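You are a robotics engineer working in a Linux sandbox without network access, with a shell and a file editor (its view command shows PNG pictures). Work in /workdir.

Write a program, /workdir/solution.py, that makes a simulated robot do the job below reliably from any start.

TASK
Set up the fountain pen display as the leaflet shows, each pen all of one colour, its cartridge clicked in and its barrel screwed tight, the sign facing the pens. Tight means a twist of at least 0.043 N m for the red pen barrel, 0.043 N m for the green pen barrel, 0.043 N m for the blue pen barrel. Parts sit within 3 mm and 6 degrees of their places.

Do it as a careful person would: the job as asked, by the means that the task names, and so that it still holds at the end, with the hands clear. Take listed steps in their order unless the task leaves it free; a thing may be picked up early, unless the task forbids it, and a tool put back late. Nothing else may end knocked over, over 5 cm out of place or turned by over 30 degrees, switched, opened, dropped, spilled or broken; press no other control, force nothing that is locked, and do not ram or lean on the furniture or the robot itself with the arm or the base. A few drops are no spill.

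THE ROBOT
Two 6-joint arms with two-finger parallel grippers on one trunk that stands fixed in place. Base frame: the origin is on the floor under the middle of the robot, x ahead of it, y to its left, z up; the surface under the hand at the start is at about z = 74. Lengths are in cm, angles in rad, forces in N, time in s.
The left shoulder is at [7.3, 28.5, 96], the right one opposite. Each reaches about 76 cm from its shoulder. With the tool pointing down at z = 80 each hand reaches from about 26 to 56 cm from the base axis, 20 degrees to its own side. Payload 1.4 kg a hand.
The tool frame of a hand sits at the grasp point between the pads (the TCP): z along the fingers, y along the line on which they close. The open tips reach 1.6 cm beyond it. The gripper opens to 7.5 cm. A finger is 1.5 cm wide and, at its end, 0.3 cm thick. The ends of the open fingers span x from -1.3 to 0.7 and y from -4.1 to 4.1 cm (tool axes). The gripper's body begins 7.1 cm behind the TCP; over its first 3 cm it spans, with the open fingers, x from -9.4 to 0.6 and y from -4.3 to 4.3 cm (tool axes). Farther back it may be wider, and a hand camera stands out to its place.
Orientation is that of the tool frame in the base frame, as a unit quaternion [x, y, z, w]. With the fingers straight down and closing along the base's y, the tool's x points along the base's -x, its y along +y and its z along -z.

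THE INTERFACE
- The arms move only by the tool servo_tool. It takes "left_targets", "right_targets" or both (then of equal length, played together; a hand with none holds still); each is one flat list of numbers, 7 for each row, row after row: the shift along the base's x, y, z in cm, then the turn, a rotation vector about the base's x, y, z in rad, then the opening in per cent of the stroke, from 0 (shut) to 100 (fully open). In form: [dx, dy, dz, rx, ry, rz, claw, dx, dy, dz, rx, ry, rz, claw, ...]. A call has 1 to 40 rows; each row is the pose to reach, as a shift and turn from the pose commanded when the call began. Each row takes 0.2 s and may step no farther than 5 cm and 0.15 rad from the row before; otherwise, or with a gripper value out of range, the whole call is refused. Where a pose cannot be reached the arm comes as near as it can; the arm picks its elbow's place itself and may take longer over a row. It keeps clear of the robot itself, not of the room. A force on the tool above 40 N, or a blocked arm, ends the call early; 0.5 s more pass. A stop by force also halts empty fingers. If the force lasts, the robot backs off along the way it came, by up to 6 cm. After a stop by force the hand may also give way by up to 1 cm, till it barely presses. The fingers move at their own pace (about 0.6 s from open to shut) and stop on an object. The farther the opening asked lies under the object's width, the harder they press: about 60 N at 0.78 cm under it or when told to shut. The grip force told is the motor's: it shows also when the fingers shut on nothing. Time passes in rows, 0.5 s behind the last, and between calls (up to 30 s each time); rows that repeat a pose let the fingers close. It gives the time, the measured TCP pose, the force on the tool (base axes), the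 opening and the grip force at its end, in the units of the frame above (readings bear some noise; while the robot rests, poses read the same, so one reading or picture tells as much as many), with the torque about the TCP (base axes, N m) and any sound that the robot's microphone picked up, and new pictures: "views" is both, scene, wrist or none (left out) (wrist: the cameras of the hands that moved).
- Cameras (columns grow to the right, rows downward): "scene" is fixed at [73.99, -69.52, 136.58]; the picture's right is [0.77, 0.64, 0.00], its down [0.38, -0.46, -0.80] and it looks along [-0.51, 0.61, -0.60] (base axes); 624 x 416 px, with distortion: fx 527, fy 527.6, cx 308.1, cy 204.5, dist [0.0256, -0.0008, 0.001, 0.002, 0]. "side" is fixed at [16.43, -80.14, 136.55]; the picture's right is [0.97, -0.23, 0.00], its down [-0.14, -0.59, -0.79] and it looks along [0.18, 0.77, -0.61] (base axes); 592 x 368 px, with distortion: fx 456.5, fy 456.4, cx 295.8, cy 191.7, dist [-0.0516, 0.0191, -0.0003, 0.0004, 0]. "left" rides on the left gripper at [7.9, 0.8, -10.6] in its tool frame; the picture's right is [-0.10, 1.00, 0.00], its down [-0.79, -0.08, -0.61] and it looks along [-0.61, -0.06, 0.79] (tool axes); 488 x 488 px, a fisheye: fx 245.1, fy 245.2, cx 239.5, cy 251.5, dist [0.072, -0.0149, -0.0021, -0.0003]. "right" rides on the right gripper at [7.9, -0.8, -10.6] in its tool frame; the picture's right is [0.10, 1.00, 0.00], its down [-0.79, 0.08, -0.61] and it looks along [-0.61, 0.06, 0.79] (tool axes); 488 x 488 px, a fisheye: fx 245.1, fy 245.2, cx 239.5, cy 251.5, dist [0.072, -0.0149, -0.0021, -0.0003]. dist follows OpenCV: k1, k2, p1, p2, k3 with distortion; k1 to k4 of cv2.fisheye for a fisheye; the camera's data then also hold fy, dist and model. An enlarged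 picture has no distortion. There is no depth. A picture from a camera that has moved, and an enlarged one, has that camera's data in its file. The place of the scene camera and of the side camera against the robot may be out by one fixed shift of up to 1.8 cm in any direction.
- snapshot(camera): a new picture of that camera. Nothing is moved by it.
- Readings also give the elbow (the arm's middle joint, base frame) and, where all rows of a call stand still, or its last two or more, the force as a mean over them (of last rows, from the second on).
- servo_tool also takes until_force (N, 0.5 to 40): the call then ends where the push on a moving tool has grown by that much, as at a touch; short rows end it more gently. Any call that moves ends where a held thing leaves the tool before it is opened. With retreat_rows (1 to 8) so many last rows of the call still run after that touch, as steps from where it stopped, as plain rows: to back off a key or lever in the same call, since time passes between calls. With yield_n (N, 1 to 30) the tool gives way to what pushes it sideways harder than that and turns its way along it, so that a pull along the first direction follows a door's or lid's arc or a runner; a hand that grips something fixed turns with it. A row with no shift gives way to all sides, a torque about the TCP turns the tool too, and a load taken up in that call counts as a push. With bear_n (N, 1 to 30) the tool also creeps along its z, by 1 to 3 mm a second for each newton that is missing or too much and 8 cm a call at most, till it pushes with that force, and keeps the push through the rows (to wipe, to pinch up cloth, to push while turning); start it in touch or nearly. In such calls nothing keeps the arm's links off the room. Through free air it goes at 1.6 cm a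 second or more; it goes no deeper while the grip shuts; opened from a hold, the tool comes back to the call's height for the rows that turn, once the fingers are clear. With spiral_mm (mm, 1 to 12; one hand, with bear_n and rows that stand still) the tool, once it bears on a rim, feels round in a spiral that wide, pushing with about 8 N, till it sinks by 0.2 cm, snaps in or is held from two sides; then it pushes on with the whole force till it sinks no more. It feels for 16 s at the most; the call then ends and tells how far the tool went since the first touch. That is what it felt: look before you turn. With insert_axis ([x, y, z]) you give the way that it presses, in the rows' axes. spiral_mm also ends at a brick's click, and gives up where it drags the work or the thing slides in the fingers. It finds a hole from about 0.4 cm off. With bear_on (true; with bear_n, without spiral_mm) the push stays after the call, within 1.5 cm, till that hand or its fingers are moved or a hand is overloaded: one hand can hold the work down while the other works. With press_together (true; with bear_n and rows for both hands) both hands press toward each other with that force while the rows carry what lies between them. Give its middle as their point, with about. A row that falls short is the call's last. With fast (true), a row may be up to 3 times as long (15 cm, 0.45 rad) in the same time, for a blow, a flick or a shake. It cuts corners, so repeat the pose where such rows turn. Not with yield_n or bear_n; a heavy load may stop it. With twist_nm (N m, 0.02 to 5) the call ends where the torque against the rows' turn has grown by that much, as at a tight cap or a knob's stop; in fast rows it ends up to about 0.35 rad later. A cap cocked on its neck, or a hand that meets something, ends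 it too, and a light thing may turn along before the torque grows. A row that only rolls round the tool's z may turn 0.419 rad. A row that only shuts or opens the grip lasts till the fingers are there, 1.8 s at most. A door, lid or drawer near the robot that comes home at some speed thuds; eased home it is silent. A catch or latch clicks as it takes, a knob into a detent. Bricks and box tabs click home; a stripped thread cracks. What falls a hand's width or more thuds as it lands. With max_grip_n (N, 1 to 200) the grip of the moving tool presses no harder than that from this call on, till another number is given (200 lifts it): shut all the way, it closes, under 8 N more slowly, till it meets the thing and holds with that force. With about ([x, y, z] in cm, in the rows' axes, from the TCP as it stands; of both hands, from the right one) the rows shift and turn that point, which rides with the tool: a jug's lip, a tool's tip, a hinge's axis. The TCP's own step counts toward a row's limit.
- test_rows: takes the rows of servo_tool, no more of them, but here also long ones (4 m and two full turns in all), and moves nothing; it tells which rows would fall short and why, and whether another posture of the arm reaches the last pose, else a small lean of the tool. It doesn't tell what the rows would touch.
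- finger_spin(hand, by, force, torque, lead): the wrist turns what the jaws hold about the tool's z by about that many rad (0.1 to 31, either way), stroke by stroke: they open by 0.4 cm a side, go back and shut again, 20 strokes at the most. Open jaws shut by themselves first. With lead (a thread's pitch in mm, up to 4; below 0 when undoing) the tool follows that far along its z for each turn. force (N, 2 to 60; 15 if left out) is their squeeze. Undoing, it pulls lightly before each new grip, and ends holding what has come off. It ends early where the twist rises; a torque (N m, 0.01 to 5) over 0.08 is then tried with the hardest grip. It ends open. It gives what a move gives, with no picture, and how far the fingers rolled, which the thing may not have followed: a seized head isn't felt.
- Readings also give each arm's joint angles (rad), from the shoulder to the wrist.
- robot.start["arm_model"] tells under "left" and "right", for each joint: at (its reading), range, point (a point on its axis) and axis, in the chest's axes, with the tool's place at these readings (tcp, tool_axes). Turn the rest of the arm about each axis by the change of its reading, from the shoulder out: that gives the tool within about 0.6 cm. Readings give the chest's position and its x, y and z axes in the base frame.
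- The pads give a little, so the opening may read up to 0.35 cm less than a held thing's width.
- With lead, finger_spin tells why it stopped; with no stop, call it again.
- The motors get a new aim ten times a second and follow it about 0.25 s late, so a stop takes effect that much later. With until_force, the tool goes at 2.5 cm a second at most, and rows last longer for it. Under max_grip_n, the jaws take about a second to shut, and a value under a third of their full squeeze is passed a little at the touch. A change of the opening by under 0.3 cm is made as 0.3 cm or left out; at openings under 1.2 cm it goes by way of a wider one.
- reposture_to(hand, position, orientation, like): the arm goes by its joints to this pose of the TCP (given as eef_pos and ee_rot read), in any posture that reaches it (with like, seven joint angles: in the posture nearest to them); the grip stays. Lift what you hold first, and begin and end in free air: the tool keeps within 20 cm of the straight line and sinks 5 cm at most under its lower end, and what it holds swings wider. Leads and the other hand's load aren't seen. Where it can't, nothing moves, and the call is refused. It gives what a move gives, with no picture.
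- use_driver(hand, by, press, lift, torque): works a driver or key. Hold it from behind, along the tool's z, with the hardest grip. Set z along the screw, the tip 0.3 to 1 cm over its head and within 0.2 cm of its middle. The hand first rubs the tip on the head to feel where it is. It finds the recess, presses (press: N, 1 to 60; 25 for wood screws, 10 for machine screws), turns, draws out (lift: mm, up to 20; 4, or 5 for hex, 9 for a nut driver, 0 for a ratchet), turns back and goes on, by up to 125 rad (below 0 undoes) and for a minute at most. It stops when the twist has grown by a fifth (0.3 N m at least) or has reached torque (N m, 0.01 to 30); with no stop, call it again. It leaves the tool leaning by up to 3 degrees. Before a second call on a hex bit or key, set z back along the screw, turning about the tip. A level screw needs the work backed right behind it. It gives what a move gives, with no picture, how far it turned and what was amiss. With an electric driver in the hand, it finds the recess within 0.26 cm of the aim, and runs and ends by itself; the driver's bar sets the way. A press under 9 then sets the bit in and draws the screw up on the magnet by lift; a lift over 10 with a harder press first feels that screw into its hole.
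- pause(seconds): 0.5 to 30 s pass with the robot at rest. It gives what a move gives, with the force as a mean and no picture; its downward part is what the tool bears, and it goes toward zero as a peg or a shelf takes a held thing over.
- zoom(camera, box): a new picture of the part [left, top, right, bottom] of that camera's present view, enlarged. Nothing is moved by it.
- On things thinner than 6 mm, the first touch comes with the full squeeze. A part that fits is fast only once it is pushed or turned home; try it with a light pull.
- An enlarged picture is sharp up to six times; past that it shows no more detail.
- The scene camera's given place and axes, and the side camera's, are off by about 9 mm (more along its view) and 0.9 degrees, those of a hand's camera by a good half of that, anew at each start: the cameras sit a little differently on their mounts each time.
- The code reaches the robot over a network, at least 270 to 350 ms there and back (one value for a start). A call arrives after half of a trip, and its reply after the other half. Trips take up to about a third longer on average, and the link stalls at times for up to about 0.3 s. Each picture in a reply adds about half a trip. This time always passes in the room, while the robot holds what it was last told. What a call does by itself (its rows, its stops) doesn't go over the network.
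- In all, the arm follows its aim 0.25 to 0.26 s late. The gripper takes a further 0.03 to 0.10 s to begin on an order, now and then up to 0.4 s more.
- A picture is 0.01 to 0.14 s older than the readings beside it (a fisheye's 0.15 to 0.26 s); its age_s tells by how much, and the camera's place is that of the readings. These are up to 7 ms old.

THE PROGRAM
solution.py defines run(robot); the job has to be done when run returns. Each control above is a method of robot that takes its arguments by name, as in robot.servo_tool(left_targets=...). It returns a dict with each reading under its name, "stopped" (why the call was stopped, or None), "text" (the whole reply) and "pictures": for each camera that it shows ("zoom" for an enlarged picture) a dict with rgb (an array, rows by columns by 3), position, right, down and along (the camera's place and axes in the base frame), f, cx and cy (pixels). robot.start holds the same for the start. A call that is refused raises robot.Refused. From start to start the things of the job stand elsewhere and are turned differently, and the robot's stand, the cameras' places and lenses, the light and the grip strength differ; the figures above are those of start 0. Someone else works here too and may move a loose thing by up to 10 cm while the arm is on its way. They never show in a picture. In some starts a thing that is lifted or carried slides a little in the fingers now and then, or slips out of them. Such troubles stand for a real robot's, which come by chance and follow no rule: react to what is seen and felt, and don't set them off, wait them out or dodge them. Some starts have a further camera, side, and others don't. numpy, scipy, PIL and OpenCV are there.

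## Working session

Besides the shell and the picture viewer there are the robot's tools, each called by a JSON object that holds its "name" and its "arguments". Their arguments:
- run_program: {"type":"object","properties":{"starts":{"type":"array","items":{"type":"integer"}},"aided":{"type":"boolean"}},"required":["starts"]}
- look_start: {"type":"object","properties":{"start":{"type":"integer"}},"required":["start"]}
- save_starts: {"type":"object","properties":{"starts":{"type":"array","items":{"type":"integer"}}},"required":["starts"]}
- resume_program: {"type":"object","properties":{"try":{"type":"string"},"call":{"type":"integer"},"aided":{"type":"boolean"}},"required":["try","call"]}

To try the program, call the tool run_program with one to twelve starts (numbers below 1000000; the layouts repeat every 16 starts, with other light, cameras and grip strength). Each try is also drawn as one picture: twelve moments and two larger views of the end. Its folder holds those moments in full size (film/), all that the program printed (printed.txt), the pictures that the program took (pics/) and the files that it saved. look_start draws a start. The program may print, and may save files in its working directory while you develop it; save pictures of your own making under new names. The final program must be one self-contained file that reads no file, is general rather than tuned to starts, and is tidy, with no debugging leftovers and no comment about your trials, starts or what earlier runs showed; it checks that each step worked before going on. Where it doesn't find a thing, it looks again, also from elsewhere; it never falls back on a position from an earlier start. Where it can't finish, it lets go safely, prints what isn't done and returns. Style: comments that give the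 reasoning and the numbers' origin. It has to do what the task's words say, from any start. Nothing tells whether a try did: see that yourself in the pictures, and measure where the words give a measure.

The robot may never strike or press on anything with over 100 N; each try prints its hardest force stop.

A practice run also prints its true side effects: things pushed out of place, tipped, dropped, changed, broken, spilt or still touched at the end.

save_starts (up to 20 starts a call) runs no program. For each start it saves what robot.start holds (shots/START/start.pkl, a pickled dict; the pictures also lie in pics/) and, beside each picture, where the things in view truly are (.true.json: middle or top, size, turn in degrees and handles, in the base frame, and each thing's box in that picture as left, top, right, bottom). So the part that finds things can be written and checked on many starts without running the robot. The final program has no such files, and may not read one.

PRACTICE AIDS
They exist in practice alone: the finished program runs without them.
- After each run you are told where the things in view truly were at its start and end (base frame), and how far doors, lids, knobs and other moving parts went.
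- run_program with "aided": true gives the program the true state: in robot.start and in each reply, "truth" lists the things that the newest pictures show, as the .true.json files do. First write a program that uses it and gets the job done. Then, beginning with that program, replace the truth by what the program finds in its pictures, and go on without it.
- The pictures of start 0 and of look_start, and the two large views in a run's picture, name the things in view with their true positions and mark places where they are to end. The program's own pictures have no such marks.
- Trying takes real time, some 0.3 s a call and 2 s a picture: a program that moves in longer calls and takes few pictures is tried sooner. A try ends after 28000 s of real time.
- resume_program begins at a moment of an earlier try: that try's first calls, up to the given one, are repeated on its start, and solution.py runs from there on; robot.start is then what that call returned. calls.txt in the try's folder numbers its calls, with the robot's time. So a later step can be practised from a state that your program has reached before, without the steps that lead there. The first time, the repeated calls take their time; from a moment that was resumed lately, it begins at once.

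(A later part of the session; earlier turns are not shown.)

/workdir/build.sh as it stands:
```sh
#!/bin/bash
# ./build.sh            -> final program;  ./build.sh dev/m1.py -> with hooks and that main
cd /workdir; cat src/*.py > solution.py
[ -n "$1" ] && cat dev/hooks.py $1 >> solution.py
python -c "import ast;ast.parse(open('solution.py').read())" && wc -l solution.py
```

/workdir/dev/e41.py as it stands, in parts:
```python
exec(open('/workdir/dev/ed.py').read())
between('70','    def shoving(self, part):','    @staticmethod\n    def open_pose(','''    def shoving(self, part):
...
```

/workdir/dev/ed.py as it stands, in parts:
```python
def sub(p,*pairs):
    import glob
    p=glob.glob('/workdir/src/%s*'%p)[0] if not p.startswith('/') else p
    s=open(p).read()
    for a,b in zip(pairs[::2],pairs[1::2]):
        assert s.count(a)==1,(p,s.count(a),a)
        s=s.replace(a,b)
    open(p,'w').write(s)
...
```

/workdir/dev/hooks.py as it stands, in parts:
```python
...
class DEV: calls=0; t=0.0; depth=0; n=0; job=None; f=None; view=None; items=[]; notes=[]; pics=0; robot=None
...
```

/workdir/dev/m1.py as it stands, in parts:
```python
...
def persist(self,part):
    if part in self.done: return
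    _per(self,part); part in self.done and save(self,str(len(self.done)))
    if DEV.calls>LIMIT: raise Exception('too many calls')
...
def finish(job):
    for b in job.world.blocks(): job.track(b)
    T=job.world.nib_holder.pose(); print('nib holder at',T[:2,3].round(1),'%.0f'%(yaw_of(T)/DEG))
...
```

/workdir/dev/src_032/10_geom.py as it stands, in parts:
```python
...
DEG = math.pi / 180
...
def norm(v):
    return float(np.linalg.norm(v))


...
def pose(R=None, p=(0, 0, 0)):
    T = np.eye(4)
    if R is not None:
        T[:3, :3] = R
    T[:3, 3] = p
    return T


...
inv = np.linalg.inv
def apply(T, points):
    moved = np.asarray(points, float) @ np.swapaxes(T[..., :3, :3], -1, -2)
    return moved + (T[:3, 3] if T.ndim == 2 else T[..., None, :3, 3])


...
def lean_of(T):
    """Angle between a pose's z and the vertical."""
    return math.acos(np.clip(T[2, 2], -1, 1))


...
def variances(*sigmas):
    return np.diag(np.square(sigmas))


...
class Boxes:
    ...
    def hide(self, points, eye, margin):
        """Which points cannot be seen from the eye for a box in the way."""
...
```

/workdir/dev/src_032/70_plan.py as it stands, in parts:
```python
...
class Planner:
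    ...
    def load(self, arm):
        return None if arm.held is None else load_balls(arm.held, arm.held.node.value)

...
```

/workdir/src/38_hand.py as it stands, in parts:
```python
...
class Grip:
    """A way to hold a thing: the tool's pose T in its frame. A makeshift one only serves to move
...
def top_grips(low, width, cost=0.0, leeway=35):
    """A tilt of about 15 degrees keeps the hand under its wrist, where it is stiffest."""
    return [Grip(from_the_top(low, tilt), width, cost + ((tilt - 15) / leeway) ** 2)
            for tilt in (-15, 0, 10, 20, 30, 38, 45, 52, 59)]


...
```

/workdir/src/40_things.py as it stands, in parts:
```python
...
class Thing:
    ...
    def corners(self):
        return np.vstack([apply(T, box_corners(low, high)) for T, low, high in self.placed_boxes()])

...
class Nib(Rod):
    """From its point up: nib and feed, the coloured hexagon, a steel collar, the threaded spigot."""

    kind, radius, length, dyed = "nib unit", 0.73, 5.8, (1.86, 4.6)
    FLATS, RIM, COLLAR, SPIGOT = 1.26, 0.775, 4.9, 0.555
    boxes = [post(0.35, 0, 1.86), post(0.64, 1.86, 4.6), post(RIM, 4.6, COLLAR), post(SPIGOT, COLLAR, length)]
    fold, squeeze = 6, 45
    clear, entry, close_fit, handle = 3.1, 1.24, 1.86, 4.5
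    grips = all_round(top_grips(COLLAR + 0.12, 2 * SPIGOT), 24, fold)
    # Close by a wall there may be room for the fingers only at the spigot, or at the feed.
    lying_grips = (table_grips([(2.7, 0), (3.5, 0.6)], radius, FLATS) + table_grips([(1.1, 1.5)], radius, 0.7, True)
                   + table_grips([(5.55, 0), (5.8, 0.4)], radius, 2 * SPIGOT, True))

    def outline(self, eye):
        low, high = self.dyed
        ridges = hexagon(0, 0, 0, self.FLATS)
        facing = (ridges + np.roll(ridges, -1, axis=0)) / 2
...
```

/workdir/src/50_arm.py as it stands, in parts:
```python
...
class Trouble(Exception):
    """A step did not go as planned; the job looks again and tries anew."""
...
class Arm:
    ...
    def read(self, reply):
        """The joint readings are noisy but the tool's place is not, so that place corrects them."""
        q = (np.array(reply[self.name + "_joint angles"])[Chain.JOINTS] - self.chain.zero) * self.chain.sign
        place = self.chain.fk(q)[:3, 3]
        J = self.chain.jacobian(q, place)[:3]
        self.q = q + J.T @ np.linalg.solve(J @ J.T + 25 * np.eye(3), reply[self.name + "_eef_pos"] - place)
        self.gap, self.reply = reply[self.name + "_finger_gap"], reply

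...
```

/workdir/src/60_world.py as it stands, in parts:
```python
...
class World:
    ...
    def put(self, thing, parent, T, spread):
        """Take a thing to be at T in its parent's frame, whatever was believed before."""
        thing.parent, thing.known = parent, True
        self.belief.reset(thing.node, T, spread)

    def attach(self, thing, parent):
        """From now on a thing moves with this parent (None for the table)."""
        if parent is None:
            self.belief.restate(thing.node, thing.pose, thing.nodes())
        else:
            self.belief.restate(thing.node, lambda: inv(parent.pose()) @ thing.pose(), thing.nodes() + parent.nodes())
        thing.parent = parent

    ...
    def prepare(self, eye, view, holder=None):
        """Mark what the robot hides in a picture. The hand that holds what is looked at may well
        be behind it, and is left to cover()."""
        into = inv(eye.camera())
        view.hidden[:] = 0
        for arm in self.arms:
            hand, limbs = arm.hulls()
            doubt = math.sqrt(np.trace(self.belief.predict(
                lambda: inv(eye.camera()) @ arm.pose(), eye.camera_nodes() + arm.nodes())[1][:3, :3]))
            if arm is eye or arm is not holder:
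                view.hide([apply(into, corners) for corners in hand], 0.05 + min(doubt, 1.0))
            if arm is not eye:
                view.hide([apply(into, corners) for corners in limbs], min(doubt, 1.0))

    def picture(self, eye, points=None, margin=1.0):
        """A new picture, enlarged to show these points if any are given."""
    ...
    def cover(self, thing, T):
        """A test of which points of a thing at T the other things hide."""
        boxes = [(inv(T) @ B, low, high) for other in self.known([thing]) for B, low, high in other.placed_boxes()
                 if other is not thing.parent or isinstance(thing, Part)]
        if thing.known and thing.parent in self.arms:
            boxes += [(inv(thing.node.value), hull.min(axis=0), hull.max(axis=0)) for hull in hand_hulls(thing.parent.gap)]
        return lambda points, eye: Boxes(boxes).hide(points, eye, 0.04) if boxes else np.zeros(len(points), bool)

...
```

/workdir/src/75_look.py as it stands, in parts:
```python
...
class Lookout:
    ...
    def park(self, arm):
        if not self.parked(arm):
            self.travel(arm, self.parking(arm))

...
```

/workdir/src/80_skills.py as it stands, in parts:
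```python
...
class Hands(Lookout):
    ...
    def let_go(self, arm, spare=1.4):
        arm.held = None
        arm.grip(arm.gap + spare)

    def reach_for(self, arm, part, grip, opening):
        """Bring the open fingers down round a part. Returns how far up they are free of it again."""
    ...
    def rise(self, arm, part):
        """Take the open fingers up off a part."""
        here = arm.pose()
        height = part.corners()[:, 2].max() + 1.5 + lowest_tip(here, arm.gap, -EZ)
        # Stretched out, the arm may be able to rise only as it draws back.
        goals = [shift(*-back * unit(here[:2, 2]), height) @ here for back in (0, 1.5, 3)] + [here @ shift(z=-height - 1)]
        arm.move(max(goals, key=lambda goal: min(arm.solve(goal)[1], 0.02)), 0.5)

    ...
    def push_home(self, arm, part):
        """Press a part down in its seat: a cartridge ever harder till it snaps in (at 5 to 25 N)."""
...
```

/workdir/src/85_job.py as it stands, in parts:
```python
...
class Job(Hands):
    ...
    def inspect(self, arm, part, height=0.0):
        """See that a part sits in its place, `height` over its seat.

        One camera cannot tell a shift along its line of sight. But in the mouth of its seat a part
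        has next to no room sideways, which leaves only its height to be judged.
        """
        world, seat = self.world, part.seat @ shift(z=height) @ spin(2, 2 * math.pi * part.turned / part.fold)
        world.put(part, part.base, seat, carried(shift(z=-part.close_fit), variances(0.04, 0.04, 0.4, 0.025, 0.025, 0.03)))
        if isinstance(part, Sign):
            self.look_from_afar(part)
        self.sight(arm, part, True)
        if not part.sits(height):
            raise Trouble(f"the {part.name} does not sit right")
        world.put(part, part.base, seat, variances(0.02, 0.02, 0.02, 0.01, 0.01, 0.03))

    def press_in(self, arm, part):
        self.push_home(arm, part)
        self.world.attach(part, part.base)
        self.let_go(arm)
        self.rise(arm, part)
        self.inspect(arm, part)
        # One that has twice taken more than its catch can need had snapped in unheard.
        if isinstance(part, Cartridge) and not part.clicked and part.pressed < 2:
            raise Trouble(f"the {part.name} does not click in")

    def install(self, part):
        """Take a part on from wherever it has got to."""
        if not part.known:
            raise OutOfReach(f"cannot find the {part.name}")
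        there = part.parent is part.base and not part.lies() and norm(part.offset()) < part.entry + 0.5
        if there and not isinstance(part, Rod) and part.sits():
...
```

```bash
cd /workdir && cp -r src dev/src_038 && python - <<'E'
exec(open('/workdir/dev/ed.py').read())
sub('60','''        """Mark what the robot hides in a picture. The hand that holds what is looked at may well
        be behind it, and is left to cover()."""''','''        """Mark what the robot hides in a picture. The arm that holds what is looked at may well
        be behind it: its hand is left to cover(), and of the rest only the nearer pieces count."""''')
sub('60','''            if arm is not eye:
                view.hide([apply(into, corners) for corners in limbs], min(doubt, 1.0))''','''            if arm is not eye:
                far = norm(apply(into, arm.pose()[:3, 3])) + 4 if arm is holder else np.inf
                limbs = [apply(into, corners) for corners in limbs]
                view.hide([corners for corners in limbs if norm(corners.mean(axis=0)) < far], min(doubt, 1.0))''')
sub('40','top_grips(COLLAR + 0.12, 2 * SPIGOT)','top_grips(COLLAR + 0.16, 2 * SPIGOT)')
sub('85','''        """See that a part sits in its place, `height` over its seat.
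''','''        """See that a part sits in its place, `height` over its seat. Returns by how much it leans.
''')
sub('85','''            raise Trouble(f"the {part.name} does not sit right")
        world.put(part, part.base, seat, variances(0.02, 0.02, 0.02, 0.01, 0.01, 0.03))
''','''            raise Trouble(f"the {part.name} does not sit right")
        lean = lean_of(part.pose())
        world.put(part, part.base, seat, variances(0.02, 0.02, 0.02, 0.01, 0.01, 0.03))
        return lean
''')
sub('85','''        self.push_home(arm, part)
        self.world.attach(part, part.base)
        self.let_go(arm)
        self.rise(arm, part)
        self.inspect(arm, part)
''','''        self.push_home(arm, part)
        grip = Grip(inv(part.node.value), arm.gap, 0)
        self.world.attach(part, part.base)
        self.let_go(arm)
        self.rise(arm, part)
        # Let go at a lean, the sign stays against a wall of its slot, with its middle 2 mm aside.
        # Pinched upright once more, it stands on its edge.
        if self.inspect(arm, part) > 2.5 * DEG and isinstance(part, Sign):
            self.reach_for(arm, part, grip, grip.width + 1.6)
            arm.grip(0, 10)
            self.let_go(arm)
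            self.rise(arm, part)
            self.inspect(arm, part)
''')
E
grep -n "def hide" -A14 src/30_vision.py; grep -n "def lean_of" -A4 src/10_geom.py; cat dev/m4.py; grep -n CHECKPOINT runs/038_start166/log.txt runs/038_start182/log.txt runs/038_start174/log.txt; grep -n "press_in.*sign" runs/038_start166/log.txt runs/038_start182/log.txt
```

```text
68:    def hide(self, solids, margin):
69-        """Mark what convex solids (corner lists in the camera's frame) cover, plus a margin."""
70-        for corners in solids:
71-            corners = corners[corners[:, 2] > 0.5]
72-            if len(corners) < 3:
73-                continue
74-            hull = cv2.convexHull(np.clip(self.pixels(corners), -9999, 9999).astype(np.int32))
75-            cv2.fillConvexPoly(self.hidden, hull, 1)
76-            rim = margin * self.f[0] / np.linalg.norm(corners, axis=1).mean()
77-            cv2.polylines(self.hidden, [hull], True, 1, int(min(2 * rim + 2, 200)))
78-
79-    def shades(self, uv, table):
80-        """The index in SHADES of what each pixel shows, given the table's colour in this camera."""
81-        rgb = self.sample(uv)
82-        level = np.log(rgb + 8) - np.log(table + 8)
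87:def lean_of(T):
88-    """Angle between a pose's z and the vertical."""
89-    return math.acos(np.clip(T[2, 2], -1, 1))
90-
91-
_init,_sur,_per=Job.__init__,Job.survey,Job.persist
def __init__(self,robot): _init(self,robot); DEV.job=self
def survey(self): _sur(self); report(self); save(self,'0')
def persist(self,part):
    if part in self.done: return
    _per(self,part); part in self.done and save(self,str(len(self.done)))
    if DEV.calls>LIMIT: raise Exception('too many calls')
Job.__init__,Job.survey,Job.persist=__init__,survey,persist
LIMIT=2400
def main(robot):
    _run(robot); finish(DEV.job)
def finish(job):
    for b in job.world.blocks(): job.track(b)
    T=job.world.nib_holder.pose(); print('nib holder at',T[:2,3].round(1),'%.0f'%(yaw_of(T)/DEG))
after(Arm,'anchor',lambda s,r,a: log('ANCHOR',s.name,s.adrift,(10*(s.pose()-s.chain.fk(a))[:3,3]).round(1),np.round(1e3*(s.angles()-a)).astype(int)))
after(Hands,'hangs_on',lambda s,r,*a: r and log('HANGS'))

def main(robot):
    job=DEV.job=load('/workdir/runs/033_start156/cp_8.pkl',robot)
    for a in job.world.arms: a.adrift=False
    new=Sign.grip_frame; Sign.grip_frame=lambda s: s.pose()@spin(0,-4*DEG)
    rec=Job.recover
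    def recover(self,*a): Sign.grip_frame=new; return rec(self,*a)
    Job.recover=recover
    job.persist(job.world.sign); job.persist(job.world.bottle)
    for a in job.world.arms: job.park(a)
    finish(job)
runs/038_start166/log.txt:99:  41   67  CHECKPOINT 0 41
runs/038_start166/log.txt:304: 133  200  CHECKPOINT 1 133
runs/038_start166/log.txt:429: 188  298  CHECKPOINT 2 188
runs/038_start166/log.txt:639: 286  482  CHECKPOINT 3 286
runs/038_start166/log.txt:758: 333  553  CHECKPOINT 4 333
runs/038_start166/log.txt:872: 378  616  CHECKPOINT 5 378
runs/038_start166/log.txt:970: 418  676  CHECKPOINT 6 418
runs/038_start166/log.txt:1186: 520  939  CHECKPOINT 7 520
runs/038_start166/log.txt:1427: 633 1213  CHECKPOINT 8 633
runs/038_start166/log.txt:1623: 735 1474  CHECKPOINT 9 735
runs/038_start166/log.txt:1913: 869 1718  CHECKPOINT 10 869
runs/038_start166/log.txt:2020: 912 1793  CHECKPOINT 11 912
runs/038_start182/log.txt:118:  49   83  CHECKPOINT 0 49
runs/038_start182/log.txt:293: 122  209  CHECKPOINT 1 122
runs/038_start182/log.txt:460: 200  349  CHECKPOINT 2 200
runs/038_start182/log.txt:641: 286  520  CHECKPOINT 3 286
runs/038_start182/log.txt:854: 361  628  CHECKPOINT 4 361
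runs/038_start182/log.txt:985: 410  699  CHECKPOINT 5 410
runs/038_start182/log.txt:1161: 481  803  CHECKPOINT 6 481
runs/038_start182/log.txt:1429: 596 1099  CHECKPOINT 7 596
runs/038_start182/log.txt:1820: 761 1445  CHECKPOINT 8 761
runs/038_start182/log.txt:2067: 874 1726  CHECKPOINT 9 874
runs/038_start182/log.txt:2243: 951 1858  CHECKPOINT 10 951
runs/038_start182/log.txt:2354: 996 1936  CHECKPOINT 11 996
runs/038_start174/log.txt:105:  50   86  CHECKPOINT 0 50
runs/038_start174/log.txt:235: 105  199  CHECKPOINT 1 105
runs/038_start174/log.txt:496: 246  466  CHECKPOINT 2 246
runs/038_start174/log.txt:662: 325  620  CHECKPOINT 3 325
runs/038_start174/log.txt:826: 385  701  CHECKPOINT 4 385
runs/038_start174/log.txt:969: 438  772  CHECKPOINT 5 438
runs/038_start174/log.txt:1072: 477  824  CHECKPOINT 6 477
runs/038_start174/log.txt:1273: 573 1079  CHECKPOINT 7 573
runs/038_start174/log.txt:1513: 676 1339  CHECKPOINT 8 676
runs/038_start174/log.txt:1708: 766 1576  CHECKPOINT 9 766
runs/038_start174/log.txt:1857: 844 1689  CHECKPOINT 10 844
runs/038_start174/log.txt:1935: 883 1760  CHECKPOINT 11 883
runs/038_start166/log.txt:1891: 860 1710    > press_in right sign
runs/038_start182/log.txt:2219: 942 1849    > press_in right sign
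```

```bash
cd /workdir && cp dev/m1.py dev/m4.py && cat >> dev/m4.py <<'E'

def main(robot):
    job=DEV.job=load('/workdir/runs/038_start166/cp_9.pkl',robot)
    job.persist(job.world.sign)
    for a in job.world.arms: job.park(a)
    finish(job)
E
./build.sh dev/m4.py
```

```text
3159 solution.py
```

{"name": "resume_program", "arguments": {"try": "038_start166", "call": 735}}

```text
start 166: the program ran to its end; ended at 1727 s after 145 calls; force stops 0; side effects: none; picture: runs/039_start166/film.png
truly, at the start (base frame, cm): wooden pen stand middle [54.3, -4.4, 76.0], turned 101.0 degrees; red nib unit middle [44.1, 15.7, 74.7], turned -155.0 degrees; green nib unit middle [48.0, 33.8, 74.7], turned 88.0 degrees; blue nib unit middle [54.3, 20.1, 74.7], turned -165.0 degrees; header sign middle [65.0, 21.9, 80.6], turned -72.0 degrees; square ink bottle middle [40.3, -17.0, 76.8], turned -165.0 degrees; red ink cartridge middle [43.1, -37.9, 76.9], turned -100.0 degrees; red pen barrel middle [49.8, -33.7, 80.2], turned -100.0 degrees; green ink cartridge middle [44.8, -27.6, 76.9], turned -100.0 degrees; green pen barrel middle [50.7, -28.6, 80.2], turned -100.0 degrees; blue ink cartridge middle [43.9, -32.7, 76.9], turned -100.0 degrees; blue pen barrel middle [49.0, -38.9, 80.2], turned -100.0 degrees; barrel holder middle [46.9, -33.2, 75.8], turned -100.0 degrees; nib holder middle [61.5, 20.8, 75.9], turned -72.0 degrees
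truly, at the end (base frame, cm): wooden pen stand middle [54.3, -4.4, 76.0], turned 101.0 degrees; red nib unit middle [58.0, -13.0, 77.8], turned 37.0 degrees; green nib unit middle [56.9, -7.3, 77.8], turned -23.0 degrees; blue nib unit middle [55.7, -1.7, 77.8], turned 38.0 degrees; header sign middle [51.4, -8.4, 80.5], turned 101.0 degrees; square ink bottle middle [40.3, -17.0, 76.8], turned -165.0 degrees; red ink cartridge middle [58.0, -13.0, 81.7], turned -25.0 degrees; red pen barrel middle [58.0, -13.0, 84.0], turned 10.0 degrees; green ink cartridge middle [56.9, -7.3, 81.7], turned 4.0 degrees; green pen barrel middle [56.9, -7.3, 84.0], turned 6.0 degrees; blue ink cartridge middle [55.7, -1.7, 81.7], turned -8.0 degrees; blue pen barrel middle [55.7, -1.7, 84.0], turned -69.0 degrees; barrel holder middle [46.8, -33.2, 75.8], turned -100.0 degrees
nib holder at [64.6 22.1] -70
calls 880 pics 84 t 1725 cpu 16
```

```bash
cd /workdir && n=$(grep -n "press_in" runs/039_start166/log.txt | head -1 | cut -d: -f1); dev/F 039_start166 $n $((n+60)) | grep -v "sees stand" | cut -c1-140; grep -n TROUBLE runs/039_start166/log.txt
```

```text
 850 1682 > press_in right sign
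 850 1682 > push_home right sign
 851 1686 right 4 rows at [51.5 -8.8 83.4] miss mm [0.2 -1.8 -1.5]
 852 1687 right 4 rows at [51.5 -8.8 83.5] miss mm [0.2 0.1 0.9]
 852 1687 > let_go right
 853 1689 right grip (1.7,) -> gap 1.70 force 0.1
 853 1689 > rise right sign
 854 1691 right 8 rows at [51.3 -9 86.9] miss mm [-2.6 -1.7 -5.6]
 854 1691 > inspect right sign
 854 1691 > look_from_afar sign
 855 1691 scene sees sign 0.99/76 d [-1 -3.2 0.6] r [2.1 -1.7 0.8]
 856 1691 side sees sign 0.99/134 d [-2.8 1.8 0.7] r [1.9 1.8 -0.8]
 857 1691 right sees sign 0.98/122 d [0 0.1 -0.1] r [-0.1 0 -0.1]
 858 1691 scene MISSES stand 0.57/69
 858 1691 scene sees sign 0.97/80 d [0 -0.1 -0] r [0 -0 -0]
 859 1691 side sees sign 0.99/133 d [-0 0 0] r [-0 0 0]
 859 1691 OFF sign aside 0.07 height -0.03 + 0.00 lean 3.9
 859 1691 > reach_for right sign grip(tilt 29 w 0.30 span 0.30 c 0.0) 1.90
 860 1696 right 3 rows at [51.4 -8.8 89.5] miss mm [-0.5 -0.7 -4.4]
 861 1696 right sees sign 0.98/138 d [-0.6 0 -1.2] r [3 0.7 -0.5]
 861 1696 > close_in right [0 0 1.6] 0.27
 862 1698 right 7 rows at [51.8 -8.6 87.2] miss mm [2.2 2.2 6.7]
 863 1698 right sees nib holder 1.00/64 d [0 0.1 -0] r [0 0 0]
 863 1698 right sees sign 1.00/138 d [0.8 0.8 -1.7] r [0.5 0.1 0.2]
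 864 1702 right 8 rows at [51.7 -8.9 87.1] miss mm [1.8 -0.2 4.5]
 865 1702 right MISSES stand 0.57/141
 865 1702 right sees sign 0.84/140 d [-0 0 -0.2] r [0 0 -0.1]
 866 1704 right 7 rows at [51.7 -8.9 86.8] miss mm [0.9 0.4 2.2]
 867 1704 right sees nib holder 1.00/57 d [-0.1 0.1 -0.1] r [0 0 -0]
 867 1704 right sees sign 0.89/140 d [0 -0.1 0.1] r [0.1 -0 0.1]
 868 1707 right 7 rows at [51.6 -8.8 83.9] miss mm [-0 1 1]
 869 1710 right grip (0, 10) -> gap 0.36 force 13.6
 869 1710 > let_go right
 870 1712 right grip (1.7599999999999998,) -> gap 1.77 force 0.0
 870 1712 > rise right sign
 871 1714 right 10 rows at [51.2 -8.9 86.9] miss mm [-2 0.3 -9.1]
 871 1714 > inspect right sign
 871 1714 > look_from_afar sign
 872 1714 scene sees sign 0.96/78 d [-0.1 -0.1 -0.1] r [0.1 0.2 -0.4]
 873 1714 side sees sign 0.98/123 d [0.2 0.3 0.5] r [0.1 0.1 0.3]
 874 1714 right sees sign 0.92/138 d [0.1 0 -0.1] r [-0 -0 -0.1]
 875 1714 scene sees sign 0.97/80 d [-0.1 -0 0] r [0 -0 -0]
 876 1714 side MISSES barrel holder 0.00/14
 876 1714 side sees sign 0.98/128 d [0 0 0] r [-0 0 0.1]
 876 1714 OFF sign aside 0.04 height -0.04 + 0.00 lean 0.2
```

```bash
cd /workdir && ./build.sh dev/m1.py
```

```text
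3153 solution.py
```

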